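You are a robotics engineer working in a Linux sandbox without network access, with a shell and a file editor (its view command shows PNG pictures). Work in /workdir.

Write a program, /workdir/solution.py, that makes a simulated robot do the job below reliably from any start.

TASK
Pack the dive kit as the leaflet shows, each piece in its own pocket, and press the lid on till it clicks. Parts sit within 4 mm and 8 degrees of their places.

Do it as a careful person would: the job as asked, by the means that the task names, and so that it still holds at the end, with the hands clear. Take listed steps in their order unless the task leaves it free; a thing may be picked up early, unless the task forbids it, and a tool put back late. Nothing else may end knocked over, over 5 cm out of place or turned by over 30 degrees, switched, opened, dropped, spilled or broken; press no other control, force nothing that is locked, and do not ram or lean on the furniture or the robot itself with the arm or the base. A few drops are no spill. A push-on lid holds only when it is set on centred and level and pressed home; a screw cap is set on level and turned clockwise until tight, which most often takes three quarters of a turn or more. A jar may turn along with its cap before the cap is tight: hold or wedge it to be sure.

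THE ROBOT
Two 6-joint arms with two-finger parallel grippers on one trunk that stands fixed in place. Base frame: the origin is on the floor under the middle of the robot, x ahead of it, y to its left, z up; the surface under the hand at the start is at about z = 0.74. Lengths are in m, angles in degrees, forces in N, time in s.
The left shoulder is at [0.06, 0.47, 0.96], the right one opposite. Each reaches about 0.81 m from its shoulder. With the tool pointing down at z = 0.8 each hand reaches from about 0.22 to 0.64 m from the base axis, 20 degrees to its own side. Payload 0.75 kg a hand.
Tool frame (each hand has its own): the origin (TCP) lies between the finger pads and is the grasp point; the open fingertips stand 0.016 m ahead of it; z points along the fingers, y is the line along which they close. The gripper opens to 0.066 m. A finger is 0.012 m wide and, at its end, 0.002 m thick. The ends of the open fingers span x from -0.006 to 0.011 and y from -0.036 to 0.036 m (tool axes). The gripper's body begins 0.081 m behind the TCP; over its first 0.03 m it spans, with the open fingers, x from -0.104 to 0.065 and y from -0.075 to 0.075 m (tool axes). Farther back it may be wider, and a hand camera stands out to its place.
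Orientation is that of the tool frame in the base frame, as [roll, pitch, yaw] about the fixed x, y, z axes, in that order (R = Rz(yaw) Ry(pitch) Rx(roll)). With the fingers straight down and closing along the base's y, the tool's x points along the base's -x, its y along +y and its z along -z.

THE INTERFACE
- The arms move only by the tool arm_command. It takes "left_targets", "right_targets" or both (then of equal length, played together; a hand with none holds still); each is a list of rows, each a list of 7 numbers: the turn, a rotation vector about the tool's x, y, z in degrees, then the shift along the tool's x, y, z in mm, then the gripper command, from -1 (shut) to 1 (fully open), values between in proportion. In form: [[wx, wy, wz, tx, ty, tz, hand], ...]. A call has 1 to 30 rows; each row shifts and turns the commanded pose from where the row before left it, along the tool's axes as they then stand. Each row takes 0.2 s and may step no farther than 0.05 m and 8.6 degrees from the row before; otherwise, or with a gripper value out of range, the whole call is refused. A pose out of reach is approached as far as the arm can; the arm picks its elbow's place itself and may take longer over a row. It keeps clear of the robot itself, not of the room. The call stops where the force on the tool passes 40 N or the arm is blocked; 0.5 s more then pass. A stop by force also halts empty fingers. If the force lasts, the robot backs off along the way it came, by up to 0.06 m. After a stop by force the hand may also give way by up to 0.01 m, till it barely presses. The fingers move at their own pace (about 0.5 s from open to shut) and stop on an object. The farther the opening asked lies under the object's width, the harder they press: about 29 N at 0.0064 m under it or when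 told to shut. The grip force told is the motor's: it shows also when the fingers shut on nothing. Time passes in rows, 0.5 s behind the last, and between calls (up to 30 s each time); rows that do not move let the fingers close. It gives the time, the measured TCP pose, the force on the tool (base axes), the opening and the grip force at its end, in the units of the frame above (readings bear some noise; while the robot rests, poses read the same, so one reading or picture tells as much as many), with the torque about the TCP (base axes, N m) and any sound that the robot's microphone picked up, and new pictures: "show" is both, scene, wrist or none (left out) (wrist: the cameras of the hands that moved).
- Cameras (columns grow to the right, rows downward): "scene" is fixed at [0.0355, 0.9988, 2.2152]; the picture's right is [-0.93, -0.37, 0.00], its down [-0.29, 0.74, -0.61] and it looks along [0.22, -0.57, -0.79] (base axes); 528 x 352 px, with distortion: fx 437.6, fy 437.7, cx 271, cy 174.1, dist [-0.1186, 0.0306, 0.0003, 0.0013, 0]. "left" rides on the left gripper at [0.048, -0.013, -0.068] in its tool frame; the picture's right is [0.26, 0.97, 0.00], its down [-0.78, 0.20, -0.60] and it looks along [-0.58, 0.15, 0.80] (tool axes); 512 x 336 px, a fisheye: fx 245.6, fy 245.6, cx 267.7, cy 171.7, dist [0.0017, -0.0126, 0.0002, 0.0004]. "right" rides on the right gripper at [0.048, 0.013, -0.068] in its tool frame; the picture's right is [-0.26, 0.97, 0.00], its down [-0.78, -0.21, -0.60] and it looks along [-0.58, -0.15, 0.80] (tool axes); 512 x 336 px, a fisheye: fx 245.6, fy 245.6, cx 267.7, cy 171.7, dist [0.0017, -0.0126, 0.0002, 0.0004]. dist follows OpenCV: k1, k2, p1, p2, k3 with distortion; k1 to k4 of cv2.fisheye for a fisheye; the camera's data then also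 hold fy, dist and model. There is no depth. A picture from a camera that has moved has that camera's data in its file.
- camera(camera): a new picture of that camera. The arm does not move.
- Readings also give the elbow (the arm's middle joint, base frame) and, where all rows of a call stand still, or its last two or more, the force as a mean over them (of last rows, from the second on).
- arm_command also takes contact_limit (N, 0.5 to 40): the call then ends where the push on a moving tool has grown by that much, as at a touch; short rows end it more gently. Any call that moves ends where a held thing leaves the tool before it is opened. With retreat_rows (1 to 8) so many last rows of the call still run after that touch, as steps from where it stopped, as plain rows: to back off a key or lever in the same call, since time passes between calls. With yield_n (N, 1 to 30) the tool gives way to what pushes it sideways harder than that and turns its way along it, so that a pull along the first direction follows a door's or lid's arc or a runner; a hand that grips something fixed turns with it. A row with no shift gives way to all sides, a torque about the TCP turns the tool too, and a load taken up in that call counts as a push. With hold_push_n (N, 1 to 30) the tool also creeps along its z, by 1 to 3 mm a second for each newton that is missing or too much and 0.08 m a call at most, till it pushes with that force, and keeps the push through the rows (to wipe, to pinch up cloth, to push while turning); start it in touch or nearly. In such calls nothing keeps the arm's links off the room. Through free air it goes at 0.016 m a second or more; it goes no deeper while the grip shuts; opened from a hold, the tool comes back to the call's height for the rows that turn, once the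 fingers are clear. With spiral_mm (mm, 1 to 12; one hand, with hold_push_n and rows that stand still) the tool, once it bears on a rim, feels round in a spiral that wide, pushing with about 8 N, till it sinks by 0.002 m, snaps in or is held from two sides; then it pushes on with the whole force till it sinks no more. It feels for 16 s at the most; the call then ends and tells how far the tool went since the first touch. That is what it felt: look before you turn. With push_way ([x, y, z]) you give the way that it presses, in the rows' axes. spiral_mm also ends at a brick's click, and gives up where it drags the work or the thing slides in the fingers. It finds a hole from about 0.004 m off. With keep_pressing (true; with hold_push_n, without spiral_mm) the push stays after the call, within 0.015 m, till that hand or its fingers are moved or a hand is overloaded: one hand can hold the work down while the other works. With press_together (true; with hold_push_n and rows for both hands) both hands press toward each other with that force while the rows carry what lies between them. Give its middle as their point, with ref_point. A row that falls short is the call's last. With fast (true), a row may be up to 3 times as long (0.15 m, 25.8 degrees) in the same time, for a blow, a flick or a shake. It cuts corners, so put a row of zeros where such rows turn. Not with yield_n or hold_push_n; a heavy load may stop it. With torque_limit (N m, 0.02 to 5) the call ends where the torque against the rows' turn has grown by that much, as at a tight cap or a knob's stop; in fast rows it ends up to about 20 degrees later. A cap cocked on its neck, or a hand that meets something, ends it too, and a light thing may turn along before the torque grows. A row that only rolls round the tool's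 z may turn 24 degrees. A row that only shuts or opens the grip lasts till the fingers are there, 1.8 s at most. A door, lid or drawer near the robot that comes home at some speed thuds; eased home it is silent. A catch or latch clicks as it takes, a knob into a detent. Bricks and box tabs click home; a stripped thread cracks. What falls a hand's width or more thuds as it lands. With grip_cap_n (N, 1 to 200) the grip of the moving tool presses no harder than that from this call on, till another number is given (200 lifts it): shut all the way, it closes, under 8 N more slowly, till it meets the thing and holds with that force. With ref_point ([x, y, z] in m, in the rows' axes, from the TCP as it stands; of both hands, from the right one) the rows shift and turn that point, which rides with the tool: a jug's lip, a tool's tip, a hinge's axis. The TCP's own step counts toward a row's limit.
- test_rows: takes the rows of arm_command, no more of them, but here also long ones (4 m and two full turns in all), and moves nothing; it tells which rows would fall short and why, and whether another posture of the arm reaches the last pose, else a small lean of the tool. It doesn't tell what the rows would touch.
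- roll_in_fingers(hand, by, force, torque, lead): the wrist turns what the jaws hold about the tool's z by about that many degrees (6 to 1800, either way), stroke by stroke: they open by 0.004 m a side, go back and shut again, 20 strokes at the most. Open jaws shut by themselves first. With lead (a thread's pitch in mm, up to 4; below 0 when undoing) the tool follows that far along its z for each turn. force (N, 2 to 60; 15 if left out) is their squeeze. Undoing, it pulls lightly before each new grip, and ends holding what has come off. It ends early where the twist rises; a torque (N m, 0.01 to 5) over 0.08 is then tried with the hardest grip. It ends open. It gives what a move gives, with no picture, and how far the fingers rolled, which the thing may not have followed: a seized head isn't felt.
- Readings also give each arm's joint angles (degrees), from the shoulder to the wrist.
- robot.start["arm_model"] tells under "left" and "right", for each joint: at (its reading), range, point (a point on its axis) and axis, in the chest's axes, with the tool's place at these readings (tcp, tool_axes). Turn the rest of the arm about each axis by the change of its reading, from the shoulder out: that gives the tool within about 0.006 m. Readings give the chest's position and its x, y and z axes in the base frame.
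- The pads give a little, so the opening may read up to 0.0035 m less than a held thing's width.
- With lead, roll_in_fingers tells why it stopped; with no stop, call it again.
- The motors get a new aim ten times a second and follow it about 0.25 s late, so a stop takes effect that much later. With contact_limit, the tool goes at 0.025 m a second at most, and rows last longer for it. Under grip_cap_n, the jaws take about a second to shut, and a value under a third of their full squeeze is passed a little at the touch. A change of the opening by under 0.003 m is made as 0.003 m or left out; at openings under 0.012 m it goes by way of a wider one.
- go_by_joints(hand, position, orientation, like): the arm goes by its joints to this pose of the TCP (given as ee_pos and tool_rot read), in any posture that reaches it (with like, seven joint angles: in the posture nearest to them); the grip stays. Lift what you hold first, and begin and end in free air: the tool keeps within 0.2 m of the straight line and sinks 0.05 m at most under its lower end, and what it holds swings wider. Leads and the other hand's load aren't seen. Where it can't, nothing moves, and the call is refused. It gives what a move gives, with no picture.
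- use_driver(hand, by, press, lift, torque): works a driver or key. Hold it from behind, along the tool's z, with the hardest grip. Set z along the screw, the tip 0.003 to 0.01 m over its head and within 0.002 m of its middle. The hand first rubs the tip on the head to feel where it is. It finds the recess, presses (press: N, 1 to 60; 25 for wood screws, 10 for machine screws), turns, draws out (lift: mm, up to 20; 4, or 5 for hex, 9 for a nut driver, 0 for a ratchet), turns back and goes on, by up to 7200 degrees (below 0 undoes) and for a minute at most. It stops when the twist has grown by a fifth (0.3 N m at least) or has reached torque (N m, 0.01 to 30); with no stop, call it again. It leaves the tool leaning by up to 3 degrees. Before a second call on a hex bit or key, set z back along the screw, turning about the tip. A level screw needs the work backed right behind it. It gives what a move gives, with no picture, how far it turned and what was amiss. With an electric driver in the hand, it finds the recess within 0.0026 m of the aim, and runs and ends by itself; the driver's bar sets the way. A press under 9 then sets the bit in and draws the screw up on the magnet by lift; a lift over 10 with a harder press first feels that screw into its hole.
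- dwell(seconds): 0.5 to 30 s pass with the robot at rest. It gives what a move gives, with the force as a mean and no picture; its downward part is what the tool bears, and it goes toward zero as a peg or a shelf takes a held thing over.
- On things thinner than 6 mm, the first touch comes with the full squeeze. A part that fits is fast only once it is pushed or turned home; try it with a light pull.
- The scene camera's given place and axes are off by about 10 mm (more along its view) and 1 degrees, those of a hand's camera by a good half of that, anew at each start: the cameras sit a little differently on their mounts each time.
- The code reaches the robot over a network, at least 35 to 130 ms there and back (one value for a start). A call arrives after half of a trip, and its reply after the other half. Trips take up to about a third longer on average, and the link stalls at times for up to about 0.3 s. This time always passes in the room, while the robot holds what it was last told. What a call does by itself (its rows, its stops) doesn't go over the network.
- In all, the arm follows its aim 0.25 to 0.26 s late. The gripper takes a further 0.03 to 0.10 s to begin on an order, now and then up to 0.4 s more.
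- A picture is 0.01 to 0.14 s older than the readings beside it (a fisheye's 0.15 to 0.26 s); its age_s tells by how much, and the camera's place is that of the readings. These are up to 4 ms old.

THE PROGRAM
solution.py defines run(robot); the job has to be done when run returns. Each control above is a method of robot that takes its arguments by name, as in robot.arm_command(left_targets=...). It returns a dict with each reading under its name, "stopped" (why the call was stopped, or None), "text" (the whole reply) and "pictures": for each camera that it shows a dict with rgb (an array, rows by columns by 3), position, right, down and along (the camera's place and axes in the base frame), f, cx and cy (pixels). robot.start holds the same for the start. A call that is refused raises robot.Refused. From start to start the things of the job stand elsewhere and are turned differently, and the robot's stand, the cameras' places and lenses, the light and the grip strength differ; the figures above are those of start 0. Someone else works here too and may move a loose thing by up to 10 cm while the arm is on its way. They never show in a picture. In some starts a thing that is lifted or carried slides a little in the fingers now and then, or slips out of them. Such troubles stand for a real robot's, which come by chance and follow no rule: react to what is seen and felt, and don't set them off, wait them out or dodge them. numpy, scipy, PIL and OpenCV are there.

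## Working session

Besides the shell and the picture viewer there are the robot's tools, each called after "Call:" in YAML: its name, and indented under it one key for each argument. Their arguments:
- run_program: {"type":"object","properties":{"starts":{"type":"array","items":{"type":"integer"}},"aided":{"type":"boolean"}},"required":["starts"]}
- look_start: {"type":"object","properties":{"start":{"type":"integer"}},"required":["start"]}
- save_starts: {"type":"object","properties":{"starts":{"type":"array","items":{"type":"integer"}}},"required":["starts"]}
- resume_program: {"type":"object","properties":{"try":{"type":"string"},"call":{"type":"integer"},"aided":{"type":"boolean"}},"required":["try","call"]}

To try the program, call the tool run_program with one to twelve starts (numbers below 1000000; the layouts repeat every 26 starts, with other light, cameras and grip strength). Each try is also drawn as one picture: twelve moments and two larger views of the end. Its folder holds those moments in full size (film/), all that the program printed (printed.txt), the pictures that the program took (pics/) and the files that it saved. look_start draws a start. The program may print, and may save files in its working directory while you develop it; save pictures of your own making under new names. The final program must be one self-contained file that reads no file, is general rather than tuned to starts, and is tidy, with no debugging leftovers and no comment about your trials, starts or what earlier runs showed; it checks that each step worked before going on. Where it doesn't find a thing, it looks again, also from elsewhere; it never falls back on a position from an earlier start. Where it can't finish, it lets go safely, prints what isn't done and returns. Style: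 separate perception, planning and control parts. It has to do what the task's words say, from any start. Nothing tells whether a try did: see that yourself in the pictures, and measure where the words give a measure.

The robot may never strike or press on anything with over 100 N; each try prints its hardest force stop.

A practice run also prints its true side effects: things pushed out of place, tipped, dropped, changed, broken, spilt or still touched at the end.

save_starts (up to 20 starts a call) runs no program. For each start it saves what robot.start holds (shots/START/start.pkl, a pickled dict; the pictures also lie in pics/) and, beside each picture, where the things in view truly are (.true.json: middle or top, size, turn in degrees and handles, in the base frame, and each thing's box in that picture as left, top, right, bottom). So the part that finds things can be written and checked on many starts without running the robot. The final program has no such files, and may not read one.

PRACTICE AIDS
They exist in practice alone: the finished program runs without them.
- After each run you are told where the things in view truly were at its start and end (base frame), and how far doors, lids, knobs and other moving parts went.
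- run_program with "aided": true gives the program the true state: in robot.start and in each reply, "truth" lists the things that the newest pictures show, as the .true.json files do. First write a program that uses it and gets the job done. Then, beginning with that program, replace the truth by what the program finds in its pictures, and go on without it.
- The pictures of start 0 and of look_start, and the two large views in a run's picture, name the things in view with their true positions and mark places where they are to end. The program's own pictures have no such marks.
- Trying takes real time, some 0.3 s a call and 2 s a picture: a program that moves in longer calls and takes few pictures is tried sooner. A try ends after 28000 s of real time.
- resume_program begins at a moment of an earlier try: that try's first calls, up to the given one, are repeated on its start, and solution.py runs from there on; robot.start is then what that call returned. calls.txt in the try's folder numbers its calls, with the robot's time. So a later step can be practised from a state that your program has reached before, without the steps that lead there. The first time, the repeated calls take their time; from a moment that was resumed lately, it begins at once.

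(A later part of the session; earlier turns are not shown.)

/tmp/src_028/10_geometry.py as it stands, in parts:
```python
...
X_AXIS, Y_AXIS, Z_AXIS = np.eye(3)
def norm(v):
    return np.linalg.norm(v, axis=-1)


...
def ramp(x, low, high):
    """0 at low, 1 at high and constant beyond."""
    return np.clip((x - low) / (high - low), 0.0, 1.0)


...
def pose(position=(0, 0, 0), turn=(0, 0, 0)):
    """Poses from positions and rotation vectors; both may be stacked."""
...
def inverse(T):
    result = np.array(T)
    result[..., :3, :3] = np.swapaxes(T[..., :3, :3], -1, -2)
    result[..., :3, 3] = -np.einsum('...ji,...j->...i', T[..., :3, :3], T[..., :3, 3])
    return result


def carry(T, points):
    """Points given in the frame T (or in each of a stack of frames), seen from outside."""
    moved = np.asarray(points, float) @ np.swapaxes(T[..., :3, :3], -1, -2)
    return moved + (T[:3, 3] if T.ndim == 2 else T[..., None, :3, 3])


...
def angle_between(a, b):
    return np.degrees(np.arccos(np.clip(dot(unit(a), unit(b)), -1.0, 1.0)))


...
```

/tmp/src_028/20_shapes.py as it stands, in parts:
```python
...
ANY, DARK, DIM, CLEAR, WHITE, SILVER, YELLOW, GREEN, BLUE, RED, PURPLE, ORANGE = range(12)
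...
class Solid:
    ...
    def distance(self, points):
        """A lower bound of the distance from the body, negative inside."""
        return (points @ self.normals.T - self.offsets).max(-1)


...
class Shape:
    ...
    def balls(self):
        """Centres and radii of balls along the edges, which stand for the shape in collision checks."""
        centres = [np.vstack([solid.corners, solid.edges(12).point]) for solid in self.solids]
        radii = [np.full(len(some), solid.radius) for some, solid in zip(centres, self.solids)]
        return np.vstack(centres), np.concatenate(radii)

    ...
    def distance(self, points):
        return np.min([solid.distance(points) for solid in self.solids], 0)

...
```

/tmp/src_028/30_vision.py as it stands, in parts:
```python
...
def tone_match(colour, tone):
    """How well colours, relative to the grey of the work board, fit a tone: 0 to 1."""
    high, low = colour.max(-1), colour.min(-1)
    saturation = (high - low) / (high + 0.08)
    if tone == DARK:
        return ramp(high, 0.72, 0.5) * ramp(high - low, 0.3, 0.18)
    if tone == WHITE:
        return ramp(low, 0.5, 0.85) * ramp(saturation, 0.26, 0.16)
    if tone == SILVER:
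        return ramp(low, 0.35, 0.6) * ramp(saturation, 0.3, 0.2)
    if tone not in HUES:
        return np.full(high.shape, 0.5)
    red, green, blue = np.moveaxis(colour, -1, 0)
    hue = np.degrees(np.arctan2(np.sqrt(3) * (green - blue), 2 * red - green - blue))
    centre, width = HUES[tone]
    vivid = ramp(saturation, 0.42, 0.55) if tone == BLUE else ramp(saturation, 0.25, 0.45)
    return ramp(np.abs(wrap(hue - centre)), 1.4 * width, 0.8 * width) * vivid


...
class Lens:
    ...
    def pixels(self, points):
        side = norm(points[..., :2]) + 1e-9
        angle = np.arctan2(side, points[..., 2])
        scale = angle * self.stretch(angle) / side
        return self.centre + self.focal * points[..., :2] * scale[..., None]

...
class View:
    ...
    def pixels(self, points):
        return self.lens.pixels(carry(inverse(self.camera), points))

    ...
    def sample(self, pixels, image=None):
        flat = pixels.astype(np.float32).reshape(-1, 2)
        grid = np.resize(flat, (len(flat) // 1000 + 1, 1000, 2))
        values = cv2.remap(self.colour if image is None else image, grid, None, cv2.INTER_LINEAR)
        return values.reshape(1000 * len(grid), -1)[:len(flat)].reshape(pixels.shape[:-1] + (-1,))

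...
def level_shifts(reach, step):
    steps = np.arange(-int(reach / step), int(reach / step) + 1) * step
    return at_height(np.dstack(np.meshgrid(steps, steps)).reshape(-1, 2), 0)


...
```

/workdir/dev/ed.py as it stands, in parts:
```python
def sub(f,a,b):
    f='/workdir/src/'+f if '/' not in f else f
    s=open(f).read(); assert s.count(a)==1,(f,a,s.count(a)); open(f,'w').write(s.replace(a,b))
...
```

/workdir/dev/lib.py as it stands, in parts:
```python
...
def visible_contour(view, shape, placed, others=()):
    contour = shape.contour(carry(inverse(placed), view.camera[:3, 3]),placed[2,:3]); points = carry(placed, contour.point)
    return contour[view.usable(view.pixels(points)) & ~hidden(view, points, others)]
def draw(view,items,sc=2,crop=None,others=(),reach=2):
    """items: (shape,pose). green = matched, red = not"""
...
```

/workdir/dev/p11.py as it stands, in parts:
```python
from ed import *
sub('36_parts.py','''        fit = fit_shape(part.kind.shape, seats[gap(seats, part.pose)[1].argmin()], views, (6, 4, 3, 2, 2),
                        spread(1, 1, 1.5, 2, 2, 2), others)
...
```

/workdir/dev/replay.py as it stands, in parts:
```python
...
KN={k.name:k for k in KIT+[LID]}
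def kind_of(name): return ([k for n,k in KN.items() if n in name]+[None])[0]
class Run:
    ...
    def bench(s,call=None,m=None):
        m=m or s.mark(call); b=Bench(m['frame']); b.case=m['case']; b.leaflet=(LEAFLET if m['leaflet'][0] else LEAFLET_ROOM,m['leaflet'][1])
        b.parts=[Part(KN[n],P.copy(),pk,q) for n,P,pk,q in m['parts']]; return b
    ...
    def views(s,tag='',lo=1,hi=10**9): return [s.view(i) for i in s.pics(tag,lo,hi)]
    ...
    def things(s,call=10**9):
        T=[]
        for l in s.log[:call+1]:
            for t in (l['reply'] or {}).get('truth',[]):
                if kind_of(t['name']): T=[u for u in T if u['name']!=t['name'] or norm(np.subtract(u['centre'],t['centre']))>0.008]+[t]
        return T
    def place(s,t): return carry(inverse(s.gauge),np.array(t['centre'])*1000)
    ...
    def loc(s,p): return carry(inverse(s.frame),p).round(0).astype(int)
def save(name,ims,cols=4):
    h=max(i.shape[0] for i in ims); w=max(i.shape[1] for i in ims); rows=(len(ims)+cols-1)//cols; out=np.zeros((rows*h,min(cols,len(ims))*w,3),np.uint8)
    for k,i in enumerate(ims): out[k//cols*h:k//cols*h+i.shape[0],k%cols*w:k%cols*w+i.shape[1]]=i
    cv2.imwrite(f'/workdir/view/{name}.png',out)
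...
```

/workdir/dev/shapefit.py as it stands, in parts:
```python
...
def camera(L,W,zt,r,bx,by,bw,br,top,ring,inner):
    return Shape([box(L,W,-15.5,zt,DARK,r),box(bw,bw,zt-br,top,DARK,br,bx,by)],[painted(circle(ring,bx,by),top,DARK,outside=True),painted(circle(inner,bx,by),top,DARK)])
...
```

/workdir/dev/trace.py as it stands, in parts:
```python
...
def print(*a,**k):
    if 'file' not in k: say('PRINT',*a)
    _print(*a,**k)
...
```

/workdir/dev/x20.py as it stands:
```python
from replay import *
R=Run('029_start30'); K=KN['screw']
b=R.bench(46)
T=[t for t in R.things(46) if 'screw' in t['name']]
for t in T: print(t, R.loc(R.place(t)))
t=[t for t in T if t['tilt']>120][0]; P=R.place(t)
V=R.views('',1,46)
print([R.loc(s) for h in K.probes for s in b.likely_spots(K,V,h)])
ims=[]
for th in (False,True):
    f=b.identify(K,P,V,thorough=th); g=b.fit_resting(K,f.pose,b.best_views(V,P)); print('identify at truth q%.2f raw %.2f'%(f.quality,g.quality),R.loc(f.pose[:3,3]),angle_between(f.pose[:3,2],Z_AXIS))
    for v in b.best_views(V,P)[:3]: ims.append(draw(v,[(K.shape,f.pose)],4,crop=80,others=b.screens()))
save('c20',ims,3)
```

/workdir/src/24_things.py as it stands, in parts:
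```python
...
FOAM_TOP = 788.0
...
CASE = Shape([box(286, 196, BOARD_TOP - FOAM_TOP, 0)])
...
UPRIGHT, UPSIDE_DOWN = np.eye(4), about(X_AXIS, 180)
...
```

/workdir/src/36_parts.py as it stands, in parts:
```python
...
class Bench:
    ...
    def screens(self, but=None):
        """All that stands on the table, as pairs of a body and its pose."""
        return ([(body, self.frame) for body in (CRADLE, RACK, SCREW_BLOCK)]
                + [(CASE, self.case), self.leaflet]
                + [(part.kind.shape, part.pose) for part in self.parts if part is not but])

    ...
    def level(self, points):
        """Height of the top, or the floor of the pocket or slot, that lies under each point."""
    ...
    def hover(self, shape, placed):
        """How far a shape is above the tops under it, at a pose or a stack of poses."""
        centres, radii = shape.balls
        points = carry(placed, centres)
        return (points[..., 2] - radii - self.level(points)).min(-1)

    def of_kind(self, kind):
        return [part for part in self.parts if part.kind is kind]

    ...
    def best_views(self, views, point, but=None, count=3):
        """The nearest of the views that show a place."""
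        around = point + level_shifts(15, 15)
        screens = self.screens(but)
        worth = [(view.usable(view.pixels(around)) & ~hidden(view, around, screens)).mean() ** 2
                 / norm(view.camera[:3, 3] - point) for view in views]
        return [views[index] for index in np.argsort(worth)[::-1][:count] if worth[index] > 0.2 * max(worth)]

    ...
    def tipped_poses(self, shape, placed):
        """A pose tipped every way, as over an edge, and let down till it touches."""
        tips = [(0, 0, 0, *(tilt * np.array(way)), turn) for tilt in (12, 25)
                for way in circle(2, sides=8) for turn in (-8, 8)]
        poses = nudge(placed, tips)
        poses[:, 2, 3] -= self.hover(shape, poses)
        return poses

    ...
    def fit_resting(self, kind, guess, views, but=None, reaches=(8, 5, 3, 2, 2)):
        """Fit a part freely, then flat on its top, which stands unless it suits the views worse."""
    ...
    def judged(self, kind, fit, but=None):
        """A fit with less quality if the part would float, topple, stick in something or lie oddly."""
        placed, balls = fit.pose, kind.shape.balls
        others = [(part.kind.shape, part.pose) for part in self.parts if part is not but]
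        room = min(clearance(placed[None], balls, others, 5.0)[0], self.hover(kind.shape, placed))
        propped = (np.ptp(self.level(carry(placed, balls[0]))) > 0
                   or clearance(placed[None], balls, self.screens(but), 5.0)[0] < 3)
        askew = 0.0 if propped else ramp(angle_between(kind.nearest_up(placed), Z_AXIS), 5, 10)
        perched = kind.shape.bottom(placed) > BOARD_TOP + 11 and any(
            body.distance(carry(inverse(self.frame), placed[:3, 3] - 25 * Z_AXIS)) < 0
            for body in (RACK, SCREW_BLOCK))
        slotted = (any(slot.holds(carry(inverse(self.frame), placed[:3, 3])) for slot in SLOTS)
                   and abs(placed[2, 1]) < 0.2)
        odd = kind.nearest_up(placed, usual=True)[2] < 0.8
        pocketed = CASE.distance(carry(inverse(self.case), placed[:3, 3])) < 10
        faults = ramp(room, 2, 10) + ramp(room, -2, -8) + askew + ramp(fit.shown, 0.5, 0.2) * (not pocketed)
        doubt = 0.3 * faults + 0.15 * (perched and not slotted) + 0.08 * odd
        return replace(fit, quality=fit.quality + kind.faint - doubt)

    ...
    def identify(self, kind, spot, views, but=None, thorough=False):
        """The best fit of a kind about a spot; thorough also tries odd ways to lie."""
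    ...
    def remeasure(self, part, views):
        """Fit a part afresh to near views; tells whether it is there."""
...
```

View /workdir/view/c20.png

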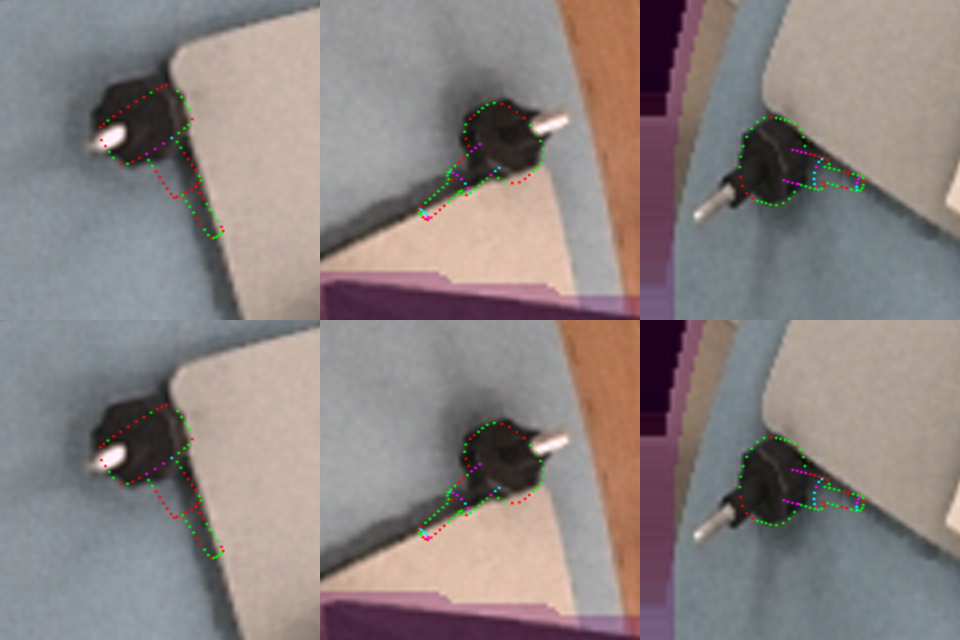

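```bash
cd /workdir; grep -n "screw" runs/023_start4/trace.txt | head -8; cat dev/data.py | head -40; cat > dev/x21.py <<'E'
from replay import *
R=Run('029_start30'); K=KN['screw']
b=R.bench(46)
t=[t for t in R.things(46) if 'screw' in t['name'] and t['tilt']>120][0]; P=R.place(t)
V=R.views('',1,46); near=b.best_views(V,P)
G=pose(P)@UPSIDE_DOWN; G[2,3]-=b.hover(K.shape,G)
poses=b.tipped_poses(K.shape,G)
ims=[]
res=[]
for g in poses[::2]:
    g=g.copy(); g[:3,3]=P
    raw=b.fit_resting(K,g,near); f=b.judged(K,raw); res.append((f.evidence,f.quality,raw.quality,f.support,f))
res.sort(key=lambda r:-r[0])
for r in res[:4]: print(np.round(r[:4],2),r[4].pose[:3,3]-P,angle_between(r[4].pose[:3,2],Z_AXIS),b.hover(K.shape,r[4].pose))
f=b.identify(K,P,V); print(f.evidence,f.support)
for v in near[:3]: ims.append(draw(v,[(K.shape,res[0][4].pose)],4,crop=80,others=b.screens()))
save('c20',ims,3)
E
cd dev; python x21.py
```

```text
5:  50 search 92s 30 views {'thorough': False} missing ['screw']
17:  50    found screw 0.95 [345 -90 -27] err[-0.1 -0.2 -0.5] yaw0.0 tilt90/90
21:  50 search 42s 30 views {'thorough': True} missing ['screw']
51: 118    found screw 0.84 [ 499 -168  -20] err[-0.6  8.   2.9] yaw0.0 tilt161/160 <<<
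233: 625 == screw
242: 657   seat screw 1 q0.72 shown0.41 off [-0.1 -0.1  1.1] err[-0.1 -1.1  1.1] yaw0.0 tilt0/0
243: 660   seat screw 3 q0.68 shown0.64 off [0.  0.1 0.8] err[ 0.  -0.9  0.8] yaw0.0 tilt0/0
246: 660 == screw
import sys; sys.path.insert(0,'/workdir/dev')
from lib import *
class FakeRobot:
    def __init__(s,start): s.start=start
def load(run,verbose=True):
    """returns log, calibrated arms, case pose (gauge = truth), and a function giving the view of a log entry"""
    log=pickle.load(open(f'/workdir/runs/{run}/log.pkl','rb')); st=log[0]['reply']; arms={h:Arm(FakeRobot(st),h) for h in ('left','right')}
    red=np.array([t for t in st['truth'] if t['name']=='red filter'][0]['centre'])*1000; case=pose((red[0]+10,red[1]+240,FOAM_TOP),(0,0,-90))
    def pics(tag,h): return [l for l in log[1:] if l['tag'].startswith(tag) and h in l['reply'].get('pictures',{})]
    def view(l,h): arms[h].read(l['reply']); return arms[h].view()
    for h,a in arms.items():
        nom=a.mount; q=0; a.mount=find_mount(a.lens,a.mount,[(l['reply']['pictures'][h]['rgb'],l['reply'][h+'_gripper_width']*1000) for l in pics('finger',h)])
        Q=[]
        for l in pics('case',h):
            v=view(l,h); f=acquire_case(v,case); Q.append(f.quality)
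            if f.quality>0.6: a.sightings.append(Sighting(v,f))
        if verbose: print(h,'mount',twist_between(nom,a.mount),round(q,2),'case',np.array(Q))
    _,m=calibrate(list(arms.values()),case)
    if verbose: print('misfit',m); [print(h,a.kinematics.offsets,twist_between(pose(a.kinematics.shoulder),a.kinematics.stand@pose(a.kinematics.shoulder)),twist_between(np.eye(4),a.kinematics.flange)) for h,a in arms.items()]
    return log,arms,case,pics,view
def topview(v,z,x0=250,x1=850,y0=-750,y1=100,cell=1.0):
    X,Y=np.meshgrid(np.arange(x1,x0,-cell),np.arange(y1,y0,-cell),indexing='ij'); px=v.pixels(np.dstack([X,Y,0*X+z]).reshape(-1,3)).reshape(X.shape+(2,))
    im=cv2.remap(bgr(v),px.astype(np.float32),None,cv2.INTER_CUBIC); im[~v.usable(px)]=0
    for x in range(-1000,1000,50):
        r=int((x1-x)/cell); c=int((y1-x)/cell); cv2.line(im,(0,r),(12,r),(0,255,255)); cv2.line(im,(c,0),(c,12),(0,255,255))
        cv2.putText(im,str(x),(14,r+4),0,0.35,(0,0,255)); cv2.putText(im,str(x),(c-14,24),0,0.35,(0,0,255))
    return im
def views():
    D=pickle.load(open('/workdir/dev/views.pkl','rb'))
    for d in D.values():
        for v in d['survey']+d['lid']+d['case']+[v for t,V in d['parts'] for v in V]: v.colour=v.colour.astype(np.float32)
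    return D
def crop(v,p,size,px=300):
    """pinhole re-rendering looking at p, z up"""
    e=v.camera[:3,3]; z=unit(p-e); x=unit(np.cross(z,Z_AXIS)); y=np.cross(z,x); g=np.linspace(-size/2,size/2,px)
    P=p+g[None,:,None]*x+g[:,None,None]*y; u=v.pixels(P.reshape(-1,3)).reshape(px,px,2).astype(np.float32)
    return cv2.remap((np.clip(v.colour[...,::-1]/1.55,0,1)**0.7*255).astype(np.uint8),u,None,cv2.INTER_CUBIC)
def face(v,P,origin,ex,ey,w,h,sc=5):
    g=np.arange(-w/2,w/2,1/sc); k=np.arange(h/2,-h/2,-1/sc); X=np.array(origin)+g[None,:,None]*np.array(ex)+k[:,None,None]*np.array(ey)
    u=v.pixels(carry(P,X.reshape(-1,3))).reshape(X.shape[:2]+(2,)).astype(np.float32)
[ 28.73   0.52   0.82 128.7 ] [-0.06  0.48  0.3 ] 162.23926600896854 0.621604061830908
[ 28.32   0.52   0.82 129.34] [-0.02  0.65  0.38] 163.16884586823923 0.770892865202427
[ 27.95   0.52   0.82 128.44] [-0.08  0.65  0.65] 163.52226908300747 1.0582872077621914
[ 27.84   0.52   0.82 126.87] [0.42 0.32 0.49] 161.6792320717152 0.7923840450034731
49.45197556773928 162.22247768326656
```

View /workdir/view/c20.png

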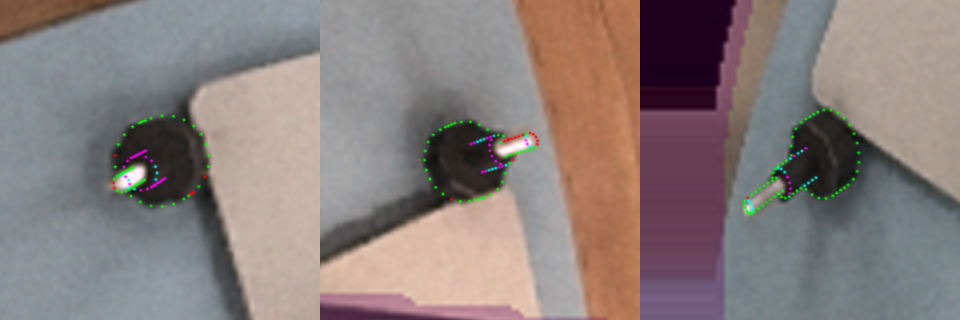

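```bash
cd /workdir; sed -n 120,212p src/20_shapes.py; cat > dev/p12.py <<'E'
from ed import *
sub('36_parts.py','''        """The nearest of the views that show a place."""
        around = point + level_shifts(15, 15)
''','''        """The nearest of the views that show a place, or the mouth of the pocket that it lies in."""
        if CASE.distance(carry(inverse(self.case), point)) < 6:
            point = np.append(point[:2], max(point[2], FOAM_TOP + 6))
        around = point + level_shifts(15, 15)
''')
sub('36_parts.py','''        propped = (np.ptp(self.level(carry(placed, balls[0]))) > 0
''','''        propped = (np.ptp(self.level(carry(placed, balls[0])[:, None] + level_shifts(7, 7))) > 0
''')
E
cd dev; python p12.py; cat > x22.py <<'E'
from replay import *
import time
ims=[]
def case(run,call,name,lo,show=True):
    R=Run(run); K=KN[name]; m=[m for m in R.marks if m['call']==call and m['label']=='seen'][0]; b=R.bench(m=m)
    V=R.views('',lo,call); T=[t for t in R.log[call]['reply']['truth'] if kind_of(t['name']) is K]
    p=min(b.of_kind(K),key=lambda p:min(norm(R.place(t)-p.pose[:3,3]) for t in T)+99*p.packed)
    near=b.best_views(V,p.pose[:3,3],p); raw=b.fit_resting(K,p.pose,near,p) if near else None
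    print(run,call,name,len(V),len(near),raw and 'raw %.2f shown %.2f judged %.2f'%(raw.quality,raw.shown,b.judged(K,raw,p).quality),b.remeasure(p,V),'%.2f'%p.quality,R.loc(p.pose[:3,3]))
    for v in V[:2]: ims.append(draw(v,[(K.shape,p.pose)],2,crop=160,others=b.screens(p)))
case('029_start30',267,'buckle',266)
case('029_start30',287,'buckle',286)
case('029_start30',358,'buckle',357)
case('029_start30',475,'red filter',474)
case('029_start33',92,'housing',91)
case('029_start28',266,'light',265)
save('c20',ims,4)
E
python x22.py; grep -n "seen False" ../runs/02[3-8]*/trace.txt
```

```text
            step=SAMPLE_STEP):
    """Border of a patch at height z of the frame face; the tone lies inside or outside it."""
    corners, normal = carry(face, at_height(outline, z)), face[:3, 2]
    side = -1.0 if outside else 1.0
    return Edges.join([
        Edges.along(start, end, normal, normal, tone, floor=floor, step=step,
                    inward=side * unit(np.cross(normal, end - start)))
        for start, end in zip(corners, np.roll(corners, -1, 0))])


@dataclass
class Contour(Columns):
    """The edges of a shape that show from one side, in the shape's frame."""
    point: np.ndarray
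    tangent: np.ndarray
    outward: np.ndarray     # across the edge and the sight line, away from the tone
    tone: np.ndarray
    certain: np.ndarray     # outlines and painted edges, as opposed to mere creases


class Shape:
    """Convex solids with painted patches."""

    def __init__(self, solids, patches=(), step=SAMPLE_STEP):
        self.solids = solids
        pieces = [solid.edges(step) for solid in solids]
        for index, piece in enumerate(pieces):
            piece.owner[:] = index
        self.edges = Edges.join(pieces + list(patches))
        self.low = np.min([solid.low for solid in solids], 0)
        self.high = np.max([solid.high for solid in solids], 0)
        self.size = self.high - self.low
        self.extent = max(solid.extent for solid in solids)

    @cached_property
    def balls(self):
        """Centres and radii of balls along the edges, which stand for the shape in collision checks."""
        centres = [np.vstack([solid.corners, solid.edges(12).point]) for solid in self.solids]
        radii = [np.full(len(some), solid.radius) for some, solid in zip(centres, self.solids)]
        return np.vstack(centres), np.concatenate(radii)

    @cached_property
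    def patched(self):
        """Whether each of the two faces at each edge bears a painted patch."""
        edges = self.edges
        normals = np.unique(edges.left[edges.inward.any(1)], axis=0)
        return (np.stack([edges.left, edges.right]) @ normals.T > 0.99).any(-1)

    def blocks(self, eye, points, margin):
        return np.any([solid.blocks(eye, points, margin)
                       for solid in self.solids if solid.tone != CLEAR], 0)

    def distance(self, points):
        return np.min([solid.distance(points) for solid in self.solids], 0)

    def bottom(self, placed):
        """Height of the lowest point at a pose or a stack of poses."""
        return np.min([carry(placed, solid.corners)[..., 2].min(-1) - solid.radius
                       for solid in self.solids], 0)

    def contour(self, eye, up=Z_AXIS):
        """What shows from eye. Faces of white bodies that do not look up lie in shade."""
        edges = self.edges
        sight, faces = unit(eye - edges.point), np.stack([edges.left, edges.right])
        facing = dot(faces, sight)
        shaded = (faces @ up < 0.5) & (facing > 0) & (self.solids[0].tone == WHITE)
        murky = (shaded & self.patched).any(0)
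        paint = edges.inward.any(1)
        outline = ~paint & (facing[0] * facing[1] <= 0)
        brim = ~outline & edges.crisp & (shaded[0] != shaded[1])
        front = (facing.min(0) > 0.15 + 0.2 * murky) & (paint | edges.crisp)
        middle = unit(edges.left + edges.right)
        away = np.select([paint[:, None], brim[:, None]], [-edges.inward, (faces * shaded[..., None]).sum(0)], middle)
        tone = np.where(outline & shaded.any(0), SILVER, edges.tone)
        edges, sight, middle, away, tone, outline, paint, brim, murky = (
            values[outline | brim | front]
            for values in (edges, sight, middle, away, tone, outline, paint, brim, murky))
        across = unit(np.cross(edges.tangent, sight))
        outward = across * np.sign(dot(across, away))[:, None]
        point = edges.point + edges.radius[:, None] * np.where(outline[:, None], outward, middle)
        covered = np.zeros(len(point), bool)
        for index, solid in enumerate(self.solids):
            foreign = (edges.owner != index) & (solid.tone != CLEAR)
            covered |= foreign & solid.blocks(eye, point + outline[:, None] * 0.5 * outward, -0.15)
            alike = foreign & outline & (edges.tone == solid.tone)
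            if alike.any():
                outline &= ~(alike & solid.blocks(eye, point + outward - 200 * sight, 0.0))
        sunk = edges.floor[:, 2] > 0
        if sunk.any():
            mouth, start = edges.floor[sunk], point[sunk]
            top = start + sight[sunk] * ((mouth[:, 4] - start[:, 2]) / sight[sunk, 2])[:, None]
            covered[sunk] = (np.abs(top[:, :2] - mouth[:, :2]) > mouth[:, 2:4] - 1.5).any(1)
        return Contour(point, edges.tangent, outward, tone, (outline & ~murky) | paint | brim)[~covered]
029_start30 267 buckle 2 2 raw 0.85 shown 1.00 judged 0.85 True 0.85 [ 237 -201  -31]
029_start30 287 buckle 2 0 None False 0.75 [493 184 -34]
029_start30 358 buckle 2 2 raw 0.52 shown 0.95 judged 0.52 False 0.68 [ 165 -103  -27]
029_start30 475 red filter 2 2 raw 0.91 shown 0.48 judged 0.91 True 0.91 [-115  -14   -6]
029_start33 92 housing 2 2 raw 0.93 shown 0.81 judged 1.00 True 1.00 [-88  51  -2]
029_start28 266 light 2 2 raw 0.78 shown 0.75 judged 0.78 True 0.78 [ 88 -14  -1]
../runs/024_start11/trace.txt:88: 229   seen False 0.79 9s [452 108 -27] err[ 0.1 -0.4  0.4] yaw-0.0 tilt0/0
../runs/025_start18/trace.txt:65: 174   seen False 0.65 19s [-344 -228  -25] err[-415.   718.4    7.9] yaw0.0 tilt90/170 <<<
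../runs/025_start18/trace.txt:90: 264   seen False 0.93 0s [324 265 -34] err[ 0.  -0.2 -0. ] yaw-0.5 tilt0/0
../runs/025_start23/trace.txt:97: 288   seen False 0.87 6s [ 299 -125  -26] err[ -9.9 -83.6   0.4] yaw0.6 tilt0/0 <<<
../runs/025_start24/trace.txt:54: 134   seen False 0.95 6s [240  89 -26] err[-13.6  69.8   0.1] yaw0.2 tilt0/0 <<<
../runs/026_start11/trace.txt:44:  90   seen False 0.91 7s [453  35 -27] err[-33.4 -51.5   0.1] yaw0.0 tilt90/90 <<<
../runs/026_start11/trace.txt:232: 509   seen False 0.87 8s [114  71   6] err[ 4.   4.3 10.6] yaw0.0 tilt1/12 <<<
../runs/026_start6/trace.txt:105: 238   seen False 0.92 0s [118  67  -5] err[-0.4  0.3  0. ] yaw0.0 tilt0/11 <<<
../runs/026_start6/trace.txt:109: 240   seen False 0.60 6s [ 209 -133  -27] err[-199.9  -90.6  -22.4] yaw0.0 tilt90/11 <<<
../runs/026_start6/trace.txt:126: 309   seen False 0.58 7s [-244 -212  -39] err[-278.5  362.4  -34.1] yaw0.0 tilt72/11 <<<
../runs/028_start1/trace.txt:27:  62   seen False 0.58 8s [429 193 -22] err[-71.7  56.3   5.6] yaw10.7 tilt6/0 <<<
```

View /workdir/view/c20.png

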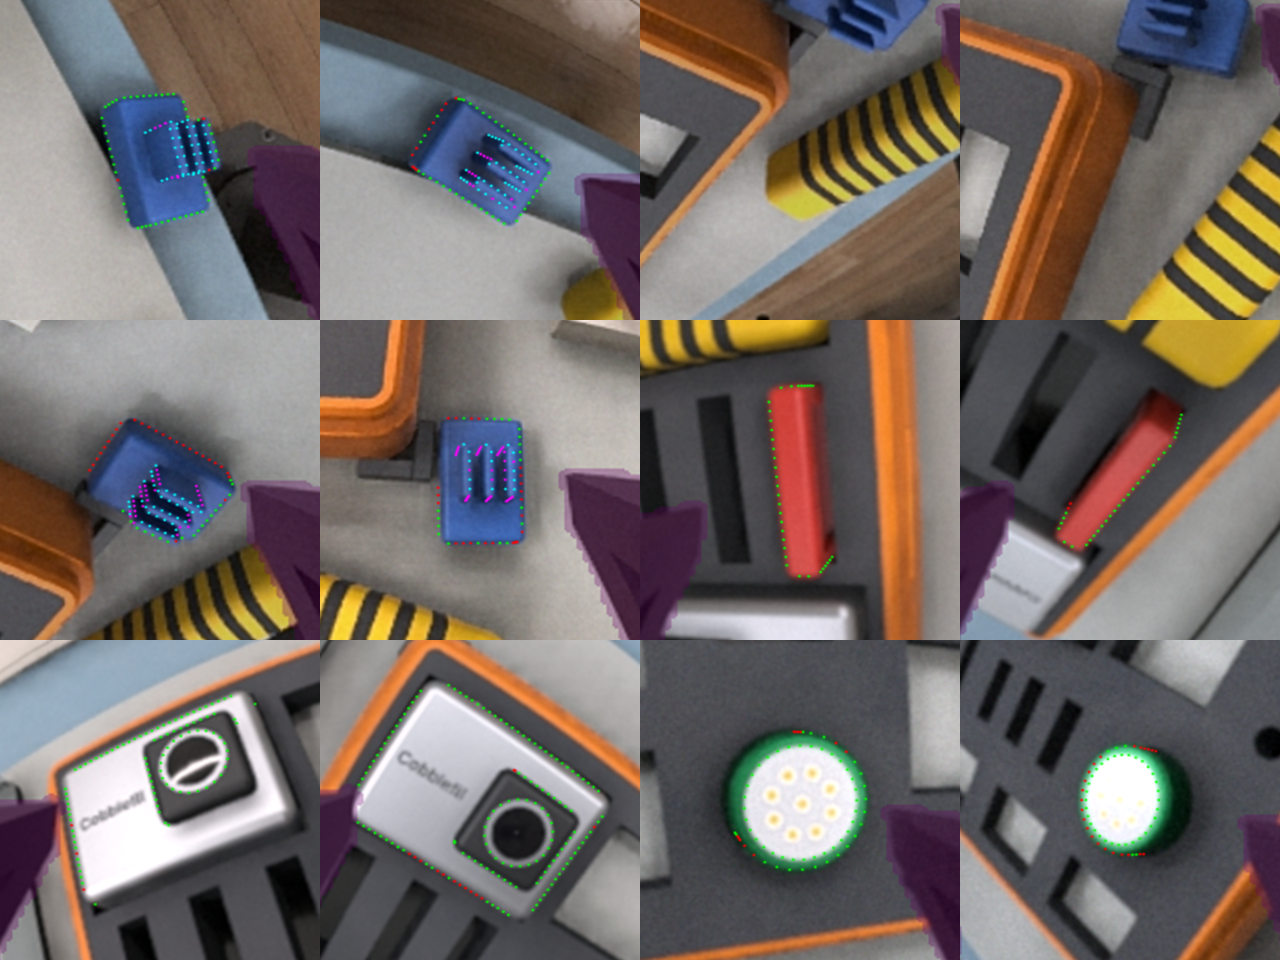

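```bash
cd /workdir/dev; cat > x23.py <<'E'
from replay import *
def hs(c):
    high,low=c.max(-1),c.min(-1); r,g,b=np.moveaxis(c,-1,0)
    return np.degrees(np.arctan2(np.sqrt(3)*(g-b),2*r-g-b))%360,(high-low)/(high+0.08),high
R=Run('029_start30'); K=KN['buckle']; m=[m for m in R.marks if m['call']==358 and m['label']=='seen'][0]; b=R.bench(m=m)
p=[p for p in b.of_kind(K) if not p.packed][0]
for v in R.views('',357,358):
    c=visible_contour(v,K.shape,p.pose); c=c[c.certain]
    col=v.sample(v.pixels(carry(p.pose,c.point-1.2*c.outward)))
    h,s,hi=hs(col); print('buckle',np.quantile(h,[.1,.5,.9]),np.quantile(s,[.1,.3,.5,.9]),np.quantile(hi,[.1,.5,.9]))
import glob
for f in sorted(glob.glob('/workdir/runs/02[3-8]_start*'))[::2]:
    try: R=Run(f.split('/')[-1])
    except Exception as e: continue
    S=[]
    T=[R.place(t) for t in R.things(46) if 'buckle' in t['name']]
    for v in R.views('survey',1,50)[::2]:
        h,s,hi=hs(v.colour); mask=v.clear&(np.abs(h-220)<25)
        for P in T:
            u=v.pixels(P); d=norm(v.camera[:3,3]-P); yy,xx=np.mgrid[:336,:512]; mask&=np.hypot(xx-u[0],yy-u[1])>35*246/d+4
        S.append([((s>x)&mask).sum() for x in (0.25,0.3,0.35,0.4,0.45,0.5)])
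    print(f.split('/')[-1],np.sum(S,0))
E
python x23.py
```

```text
buckle [221.63 223.76 226.46] [0.3  0.4  0.43 0.51] [0.42 0.51 1.01]
buckle [220.04 221.9  225.66] [0.39 0.44 0.51 0.59] [0.53 0.89 1.01]
023_start0 [26014   219    34    13     8     2]
023_start4 [34070    70    20     3     0     0]
023_start8 [15622   158    53     8     0     0]
024_start11 [3249   25    2    0    0    0]
024_start13 [28087   137    67    16    10     1]
024_start9 [5019   45   18   11    6    3]
025_start15 [26453    85    20     0     0     0]
025_start17 [68967   400    75    19    11     5]
025_start19 [48279   155    71    20     6     3]
025_start21 [12955    74    28     3     2     0]
025_start23 [31442    62     6     0     0     0]
025_start25 [6753   45    6    0    0    0]
026_start13 [41198   273   156    60    34     7]
026_start6 [23229    71    41     1     0     0]
028_start1 [45770   392   258   151   119    92]
028_start15 [34464    63     4     0     0     0]
028_start5 [49702   415   269   101    26    16]
```

```bash
cd /workdir/dev; cat > p13.py <<'E'
from ed import *
sub('30_vision.py','''    vivid = ramp(saturation, 0.42, 0.55) if tone == BLUE else ramp(saturation, 0.25, 0.45)
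''','''    vivid = ramp(saturation, 0.32 if tone == BLUE else 0.25, 0.45)
''')
E
python p13.py; python x22.py; python x20.py | tail -2; grep -n "FOAM_TOP + 6\|level_shifts(7, 7)" ../src/36_parts.py
```

```text
029_start30 267 buckle 2 2 raw 0.96 shown 1.00 judged 0.96 True 0.96 [ 237 -201  -31]
029_start30 287 buckle 2 0 None False 0.75 [493 184 -34]
029_start30 358 buckle 2 2 raw 0.83 shown 0.94 judged 0.83 True 0.83 [ 166 -104  -27]
029_start30 475 red filter 2 2 raw 0.91 shown 0.48 judged 0.91 True 0.91 [-115  -14   -6]
029_start33 92 housing 2 2 raw 0.93 shown 0.81 judged 1.00 True 1.00 [-88  51  -2]
029_start28 266 light 2 2 raw 0.78 shown 0.75 judged 0.78 True 0.78 [ 88 -14  -1]
identify at truth q0.60 raw 0.57 [ 497 -150  -36] 90.00485636247909
identify at truth q0.85 raw 0.85 [ 506 -167  -23] 162.62019951348935
101:            point = np.append(point[:2], max(point[2], FOAM_TOP + 6))
201:        propped = (np.ptp(self.level(carry(placed, balls[0])[:, None] + level_shifts(7, 7))) > 0
```

```bash
cd /workdir; cat src/44_grasping.py; cat src/22_gripper.py
```

```text
# ======================================================================
# Planning: grasps, and regrasps by way of the work board
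# ======================================================================

LIFT = 35.0             # a hand comes and goes straight from this far above its grasp
FINGER_ROOM = 8.0       # the fingers open by this much more than the part's width
SKEW_ROOM = 14.0        # and by this much more again where they come at it askew


@dataclass
class Grasps(Columns):
    """Poses of the tool in a part's frame, with the widths held and how poor the holds are."""
    tool: np.ndarray
    width: np.ndarray
    cost: np.ndarray
    spare: np.ndarray       # how far the fingertips may stray along the part's axes and still hold

    def __len__(self):
        return len(self.cost)

    def skewed(self, shape, axis, angle):
        """The same, turned about an axis through the fingertips and opened wider to make up for it."""
        if not angle:
            return self
        tool = nudge(self.tool @ pose(TIP), (0, 0, 0, *(angle * axis))) @ pose(-TIP)
        square, askew = self.tool[:, :3, 1], tool[:, :3, 1]
        stray = np.abs(askew / dot(askew, square)[:, None] - square) * self.width[:, None] / 2
        width = self.width + SKEW_ROOM
        good = (stray <= self.spare).all(1)
        good[good] = hand_clearance(tool[good], width[good], [(shape, np.eye(4))]) > 2.0
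        return Grasps(tool, width, np.where(good, self.cost + 0.4 * abs(angle), np.inf), self.spare)


def opening_for(width):
    return min(width + FINGER_ROOM, FULL_OPENING)


def hand_clearance(tools, widths, obstacles, enough=12.0):
    """clearance for hands that are open for grasps of various widths."""
    result = np.empty(len(tools))
    for width in np.unique(widths):
        chosen = np.flatnonzero(widths == width)
        for some in np.array_split(chosen, len(chosen) // 500 + 1):
            result[some] = clearance(tools[some], gripper_balls(opening_for(width)), obstacles, enough)
    return result


def tip_places(low, high):
    """Where along one side of a grip the fingertips may go."""
    middle, half = (low + high) / 2, (high - low) / 2
    if half < 4:
        places = [half / 2]
    elif half < 25:
        places = [half - inset for inset in (4.5, 7, 10, 14) if inset < half - 1]
    else:
        places = [offset for offset in (10, 17, 24) if offset <= half - 7]
    return middle + np.array([0.0, *places, *np.negative(places)])


def grasps_at(grip, shape):
    """The grasps at a grip in which nothing of the hand but the fingers' ends meets the part."""
    low, high = np.array(grip.low, float), np.array(grip.high, float)
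    across = np.eye(3)[grip.axis]
    tips = np.array(list(itertools.product(*(
        [grip.middle[axis]] if axis == grip.axis else tip_places(low[axis], high[axis])
        for axis in range(3)))))
    flat = across == 0
    insets = np.minimum(tips - low, high - tips)
    inset, spare = insets[:, flat].min(1), np.maximum(insets - 3, 0.5)
    lever = norm((tips * flat)[:, :2])
    found = []
    for angle, roll in itertools.product(range(0, 360, 5), (0, 180)):
        facing = about(across, angle) @ frame(np.roll(across, 1), across) @ about(Z_AXIS, roll)
        way = facing[:3, 2][flat]
        behind = np.where(way > 0, low[flat], high[flat]) - tips[:, flat]
        depth = np.abs(behind / (way + 1e-9)).min(1)
        cost = grip.cost + 2 * ramp(depth, 14, 3) ** 2 + ramp(inset, 8, 3) + 0.06 * lever
        widths = np.full(len(tips), float(grip.width))
        found.append(Grasps(pose(tips) @ facing @ pose(-TIP), widths, cost, spare)[depth < 20])
    grasps = Grasps.join(found)
    return grasps[hand_clearance(grasps.tool, grasps.width, [(shape, np.eye(4))]) > grip.room]


def posture_cost(kinematics, tools):
    """How awkward it is for an arm to work at the tool poses; infinite where it cannot."""
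    joints = kinematics.joints(tools)
    margin = kinematics.margin(joints)
    good = (margin > 1.0) & (np.abs(joints[:, 3]) < 110) & (tools[:, 2, 2] < -0.4)
    good[good] = kinematics.margin(kinematics.joints(raised(tools[good], LIFT))) > 0
    cost = (2 * ramp(margin, 12, 2) ** 2 + 4 * ramp(margin, 3.5, 1) + 2 * ramp(joints[:, 4], 30, 8) ** 2
            + ramp(joints[:, 2], 55, 25) + 4 * ramp(joints[:, 2], 42, 22) ** 2
            + ramp(np.abs(joints[:, 3]), 50, 110) + (1 + tools[:, 2, 2]))
    for denied in kinematics.denied:
        cost += 10 * ramp(np.abs(joints - denied).max(1), 25, 10)
    return np.where(good, cost, np.inf)


def crowding_cost(room):
    return np.where(room > 1.0, 2.5 * ramp(room, 5, 1) ** 2 + 0.5 * ramp(room, 12, 4), np.inf)


@dataclass
class Pickup:
    arm: object
    tool: np.ndarray        # where the tool goes, in the part's frame
    width: float
    opening: float
    skew: float             # about the vertical, from a square grasp to this one


class Transfer:
    """Plans how a part gets to its goal: directly, or by being put down and taken anew.

    The goal is a stack of acceptable poses of the part, each with a cost.
    """

    REGRASP = 7.0
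    SKEWS = (0, 8, -8, 15, -15, 22, -22, 30, -30)
    SPOTS = [(x, -146) for x in (-70, -30, 0, 30, 60, 90, 130, 180, 250)] + [(200, -100), (310, -100)]
    LID_SPOTS = [(x, y) for x in (-270, -330) for y in (-90, -30)]

    def __init__(self, part, goals, goal_costs, arms, bench):
        kind = part.kind
        self.kind, self.arms, self.obstacles = kind, arms, bench.obstacles(part)
        self.goals, self.goal_costs = goals, goal_costs
        self.grasps = Grasps.join(grasps_at(grip, kind.shape) for grip in kind.grips)
        self.finish = [self.at_poses(arm, goals, goal_costs, self.grasps)[0] for arm in arms]
        self.sites, self.site_rests = self.free_sites(bench.frame, bench.blocked)
        self.site_costs = np.where(self.site_rests < kind.usual_rests, 0.0, 3.0) + self.REGRASP
        self.to_go = self.onward(self.finish)
        self.widenings = 0

    def free_sites(self, case, blocked):
        """Poses in which the part can lie on the board clear of everything, and their rests."""
        sites, rests = [], []
        others = [(body, placed) for body, placed in self.obstacles if body not in (TABLE, BOARD)]
        for index, rest in enumerate(self.kind.rests):
            period = 360 / self.kind.folds if abs(rest[2, 2]) > 0.9 else 360
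            turned = about(Z_AXIS, np.arange(0, period, 15)) @ rest
            height = BOARD_TOP - FOAM_TOP - self.kind.shape.bottom(rest)
            spots = self.LID_SPOTS if self.kind is LID else self.SPOTS
            poses = np.concatenate([case @ pose((x, y, height)) @ turned for x, y in spots])
            free = poses[clearance(poses, self.kind.shape.balls, others, 12.0) > 8.0]
            for place in blocked:
                free = free[norm(free[:, :2, 3] - place[:2]) > 20]
            sites.append(free)
            rests.append(np.full(len(free), index))
        return np.concatenate(sites), np.concatenate(rests)

    def at_poses(self, arm, poses, costs, grasps):
        """For each grasp, the least cost of having the part at one of the poses, and which one."""
        tools = (poses[:, None] @ grasps.tool).reshape(-1, 4, 4)
        total = np.full(len(tools), np.inf)
        downward = tools[:, 2, 2] < -0.4
        total[downward] = posture_cost(arm.kinematics, tools[downward])
        total = total.reshape(len(poses), -1) + costs[:, None]
        tools = tools.reshape(len(poses), -1, 4, 4)
        return self.least_clear(total, lambda rows, columns: (tools[rows, columns], grasps.width[columns]))

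    def least_clear(self, costs, hands):
        """Least cost and its row for each column, checking only the likely rows for collisions."""
        best, best_rows = np.full(costs.shape[1], np.inf), np.zeros(costs.shape[1], int)
        for done in range(len(costs)):
            columns = np.flatnonzero(costs.min(0) < best)
            if not len(columns) or (done >= 5 and done * len(columns) > 600):
                break
            rows = costs[:, columns].argmin(0)
            total = costs[rows, columns] + crowding_cost(hand_clearance(*hands(rows, columns), self.obstacles))
            costs[rows, columns] = np.inf
            better = total < best[columns]
            best[columns[better]], best_rows[columns[better]] = total[better], rows[better]
        return best, best_rows

    def at_sites(self, arm, grasps):
        """Posture costs and twins for all sites (rows) and grasps (columns)."""
        costs = np.full((len(self.sites), len(grasps)), np.inf, np.float32)
        twins = np.zeros(costs.shape, np.int8)
        for rest in np.unique(self.site_rests):
            rows = np.flatnonzero(self.site_rests == rest)
            for index, twin in enumerate(self.kind.twins):
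                tools = self.sites[rows[0]] @ twin @ grasps.tool
                columns = np.flatnonzero((tools[:, 2, 2] < -0.4) & (np.abs(tools[:, 2, 1]) < 0.25))
                room = hand_clearance(tools[columns], grasps.width[columns],
                                      [(TABLE, pose((0, 0, FOAM_TOP + BOARD_TOP - TABLE_TOP)))])
                columns = columns[room > 1.0]
                tools = (self.sites[rows, None] @ (twin @ grasps.tool[columns])).reshape(-1, 4, 4)
                cost = posture_cost(arm.kinematics, tools) + 8 * np.abs(tools[:, 2, 1])
                block = np.ix_(rows, columns)
                cost = cost.reshape(len(rows), len(columns))
                twins[block] = np.where(cost < costs[block], index, twins[block])
                costs[block] = np.minimum(cost, costs[block])
        return costs, twins

    def site_hands(self, grasps, twins, sites, chosen):
        poses = self.sites[sites] @ self.kind.twins[twins[sites, chosen]]
        return poses @ grasps.tool[chosen], grasps.width[chosen]

    def onward(self, holding):
        """Cost to go from lying at each site, given that from each arm's each grasp."""
        result = np.full(len(self.sites), np.inf)
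        for arm, onward in zip(self.arms, holding):
            useful = np.isfinite(onward)
            grasps = self.grasps[useful]
            costs, twins = self.at_sites(arm, grasps)
            result = np.minimum(result, self.least_clear(
                (costs + grasps.cost + onward[useful]).T,
                lambda chosen, sites: self.site_hands(grasps, twins, sites, chosen))[0])
        return result + self.site_costs

    def by_sites(self, arm, grasps):
        """For each grasp, the cost to go by way of its best site, and the part's pose there."""
        costs, twins = self.at_sites(arm, grasps)
        best, sites = self.least_clear(costs + self.to_go[:, None],
                                       lambda sites, chosen: self.site_hands(grasps, twins, sites, chosen))
        return best, self.sites[sites] @ self.kind.twins[twins[sites, np.arange(len(grasps))]]

    def widen(self):
        """Allow for one more regrasp; False once that has been done often enough."""
        self.widenings += 1
        if self.widenings > 3 or not np.isfinite(self.to_go).any():
            return False
        some = np.arange(len(self.grasps))[self.grasps.cost < np.quantile(self.grasps.cost, 0.6)]
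        holding = [np.full(len(self.grasps), np.inf) for _ in self.arms]
        for arm, costs in zip(self.arms, holding):
            costs[some] = self.by_sites(arm, self.grasps[some])[0]
        self.to_go = np.minimum(self.to_go, self.onward(holding))
        return True

    def first_grasp(self, placed, shunned=(), to_goal=True):
        """The best way to take the part where it lies, if any; shunned tool poses cost more."""
        best, least = None, np.inf
        poses = placed @ self.kind.twins
        for skew in self.SKEWS:
            if least < 0.4 * abs(skew) + self.REGRASP + 3:
                break
            grasps = self.grasps.skewed(self.kind.shape, placed[2, :3], skew)
            for arm, finish in zip(self.arms, self.finish):
                costs, twins = self.at_poses(arm, poses, np.zeros(len(poses)), grasps)
                tools = poses[twins] @ grasps.tool
                costs += grasps.cost + 3 * np.abs(tools[:, 2, 1])
                for tool in shunned:
                    costs += 3 * ramp(gap(tool, tools)[1], 25, 5)
                chosen = np.flatnonzero(np.isfinite(costs))
                if not len(chosen):
                    continue
                onward = self.by_sites(arm, self.grasps[chosen])[0]
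                costs = costs[chosen] + (np.minimum(finish[chosen], onward) if to_goal and not skew else onward)
                if costs.min() < least:
                    least, index = costs.min(), chosen[costs.argmin()]
                    best = Pickup(arm, inverse(placed) @ tools[index], self.grasps.width[index],
                                  opening_for(grasps.width[index]), skew)
        return self.first_grasp(placed, shunned, to_goal) if best is None and self.widen() else best

    def next_place(self, arm, grasp, width, to_goal=True):
        """The pose to bring the part to from a grasp, if any, and whether that is a goal."""
        held = Grasps(grasp[None], np.array([width]), np.zeros(1), np.zeros((1, 3)))
        (direct,), (goal,) = self.at_poses(arm, self.goals, self.goal_costs, held)
        (indirect,), (site,) = self.by_sites(arm, held)
        if to_goal and direct < indirect:
            return self.goals[goal], True
        if np.isfinite(indirect):
            return site, False
        return self.next_place(arm, grasp, width, to_goal) if self.widen() else (None, False)


def release_poses(kind, seat):
    """Poses from which a part that is let go slides into its seat, and their costs.

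    A thin end is kept off the pocket's floor, where it would stick and leave the part leaning.
    """
    depth = FOAM_TOP - kind.shape.bottom(seat)
    drops = [4] if kind.lead else [0] if kind is LID else [drop for drop in (0, 3, 6, 9) if drop < depth - 5]
    tilts = (0, -4, 4, -7, 7, -10, 10) if 42 < kind.shape.size[1] < 100 else (0,)
    foot = pose((0, 0, kind.shape.low[2]))
    poses, costs = [], []
    for drop, tilt in itertools.product(drops, tilts):
        tilted = seat @ foot @ about(X_AXIS, tilt) @ inverse(foot)
        poses.append(raised(tilted, kind.shape.bottom(seat) + drop - kind.shape.bottom(tilted)) @ kind.twins)
        costs += [0.15 * drop + 0.3 * abs(tilt)] * kind.folds
    return np.concatenate(poses), np.array(costs)


def squared_up(grasp, planned):
    """A grasp as reached, after the shutting fingers have centred the part and turned it square."""
    x, _, z, lean, swing, _ = twist_between(np.eye(4), inverse(planned @ pose(TIP)) @ grasp @ pose(TIP))
    return planned @ pose(TIP) @ pose((x, 0, z), (np.clip(lean, -3, 3), swing, 0)) @ pose(-TIP)


# ======================================================================
# Models: the gripper (tool frame)
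# ======================================================================

FULL_OPENING = 66.0
TIP = np.array([2.3, 0.0, 16.0])        # midway between the fingertips


def finger_section(z, outer_z=None):
    """Corners of the finger on the +y side, shut, where its inner face is at height z."""
    corners = []
    for level, start, slope in ((z, -0.15, 0.084), (z if outer_z is None else outer_z, 0.75, 0.412)):
        back = TIP[2] - level
        corners += [(x, start + slope * back, level) for x in (-2.7 - 0.32 * back, 7.35 + 0.22 * back)]
    return corners


def both_fingers(corners, opening):
    return [(np.array(corners) + (0, opening / 2, 0)) * (1, side, 1) for side in (1, -1)]


def fingertips(opening):
    """The straight ends of the fingers, whose outlines tell where the camera sits."""
    wedge = finger_section(TIP[2]) + finger_section(-32.0)
    shape = Shape([Solid(corners, DARK) for corners in both_fingers(wedge, opening)], step=1.2)
    shape.edges.crisp[:] = False
    shape.edges = shape.edges[shape.edges.point[:, 2] > -14]
    return shape


def whole_fingers(opening):
    """All of the fingers that the hand's camera can see."""
    wedge = finger_section(TIP[2]) + finger_section(-90.0, -37.0)
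    ring = [(x, y, z) for x, z in circle(21, 17, -49.5, sides=12) for y in (18, 25.5)]
    root = [(x, y, z) for x in (-25, 18.5) for y, z in ((12, -54), (27, -51), (6, -85), (26, -85))]
    return Shape([Solid(corners) for piece in (wedge, ring, root)
                  for corners in both_fingers(piece, opening)], step=20)


def gripper_balls(opening):
    """Centres and radii of balls that stand for the hand in collision checks."""
    balls = []
    for z in (16, 12, 7, 1, -6, -15, -25, -37):
        corners = np.array(finger_section(z))
        if z < 5:
            corners = np.vstack([corners, (corners[::2] + corners[1::2]) / 2])
        balls += [(*point, 0.05 * (TIP[2] - z)) for point in np.vstack(both_fingers(corners, opening))]
    roots = [(17, 22, -50), (-16, 19, -55), (0, 19, -68)]
    balls += [(*point, 17) for point in np.vstack(both_fingers(roots, opening))]
    balls += [(x, y, -85, 20) for x in (-12, 12) for y in (-64, -32, 0, 32, 64)]
    balls += [(x, y, z, 20) for x, z in ((-50, -100), (-90, -107), (-100, -122)) for y in (-14, 14)]
    balls += [(50, y, -84, 19) for y in (-13, 13)]
    balls += [(0, 0, z, 42) for z in (-125, -165, -205)]
    balls = np.array(balls, float)
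    return balls[:, :3], balls[:, 3]
```

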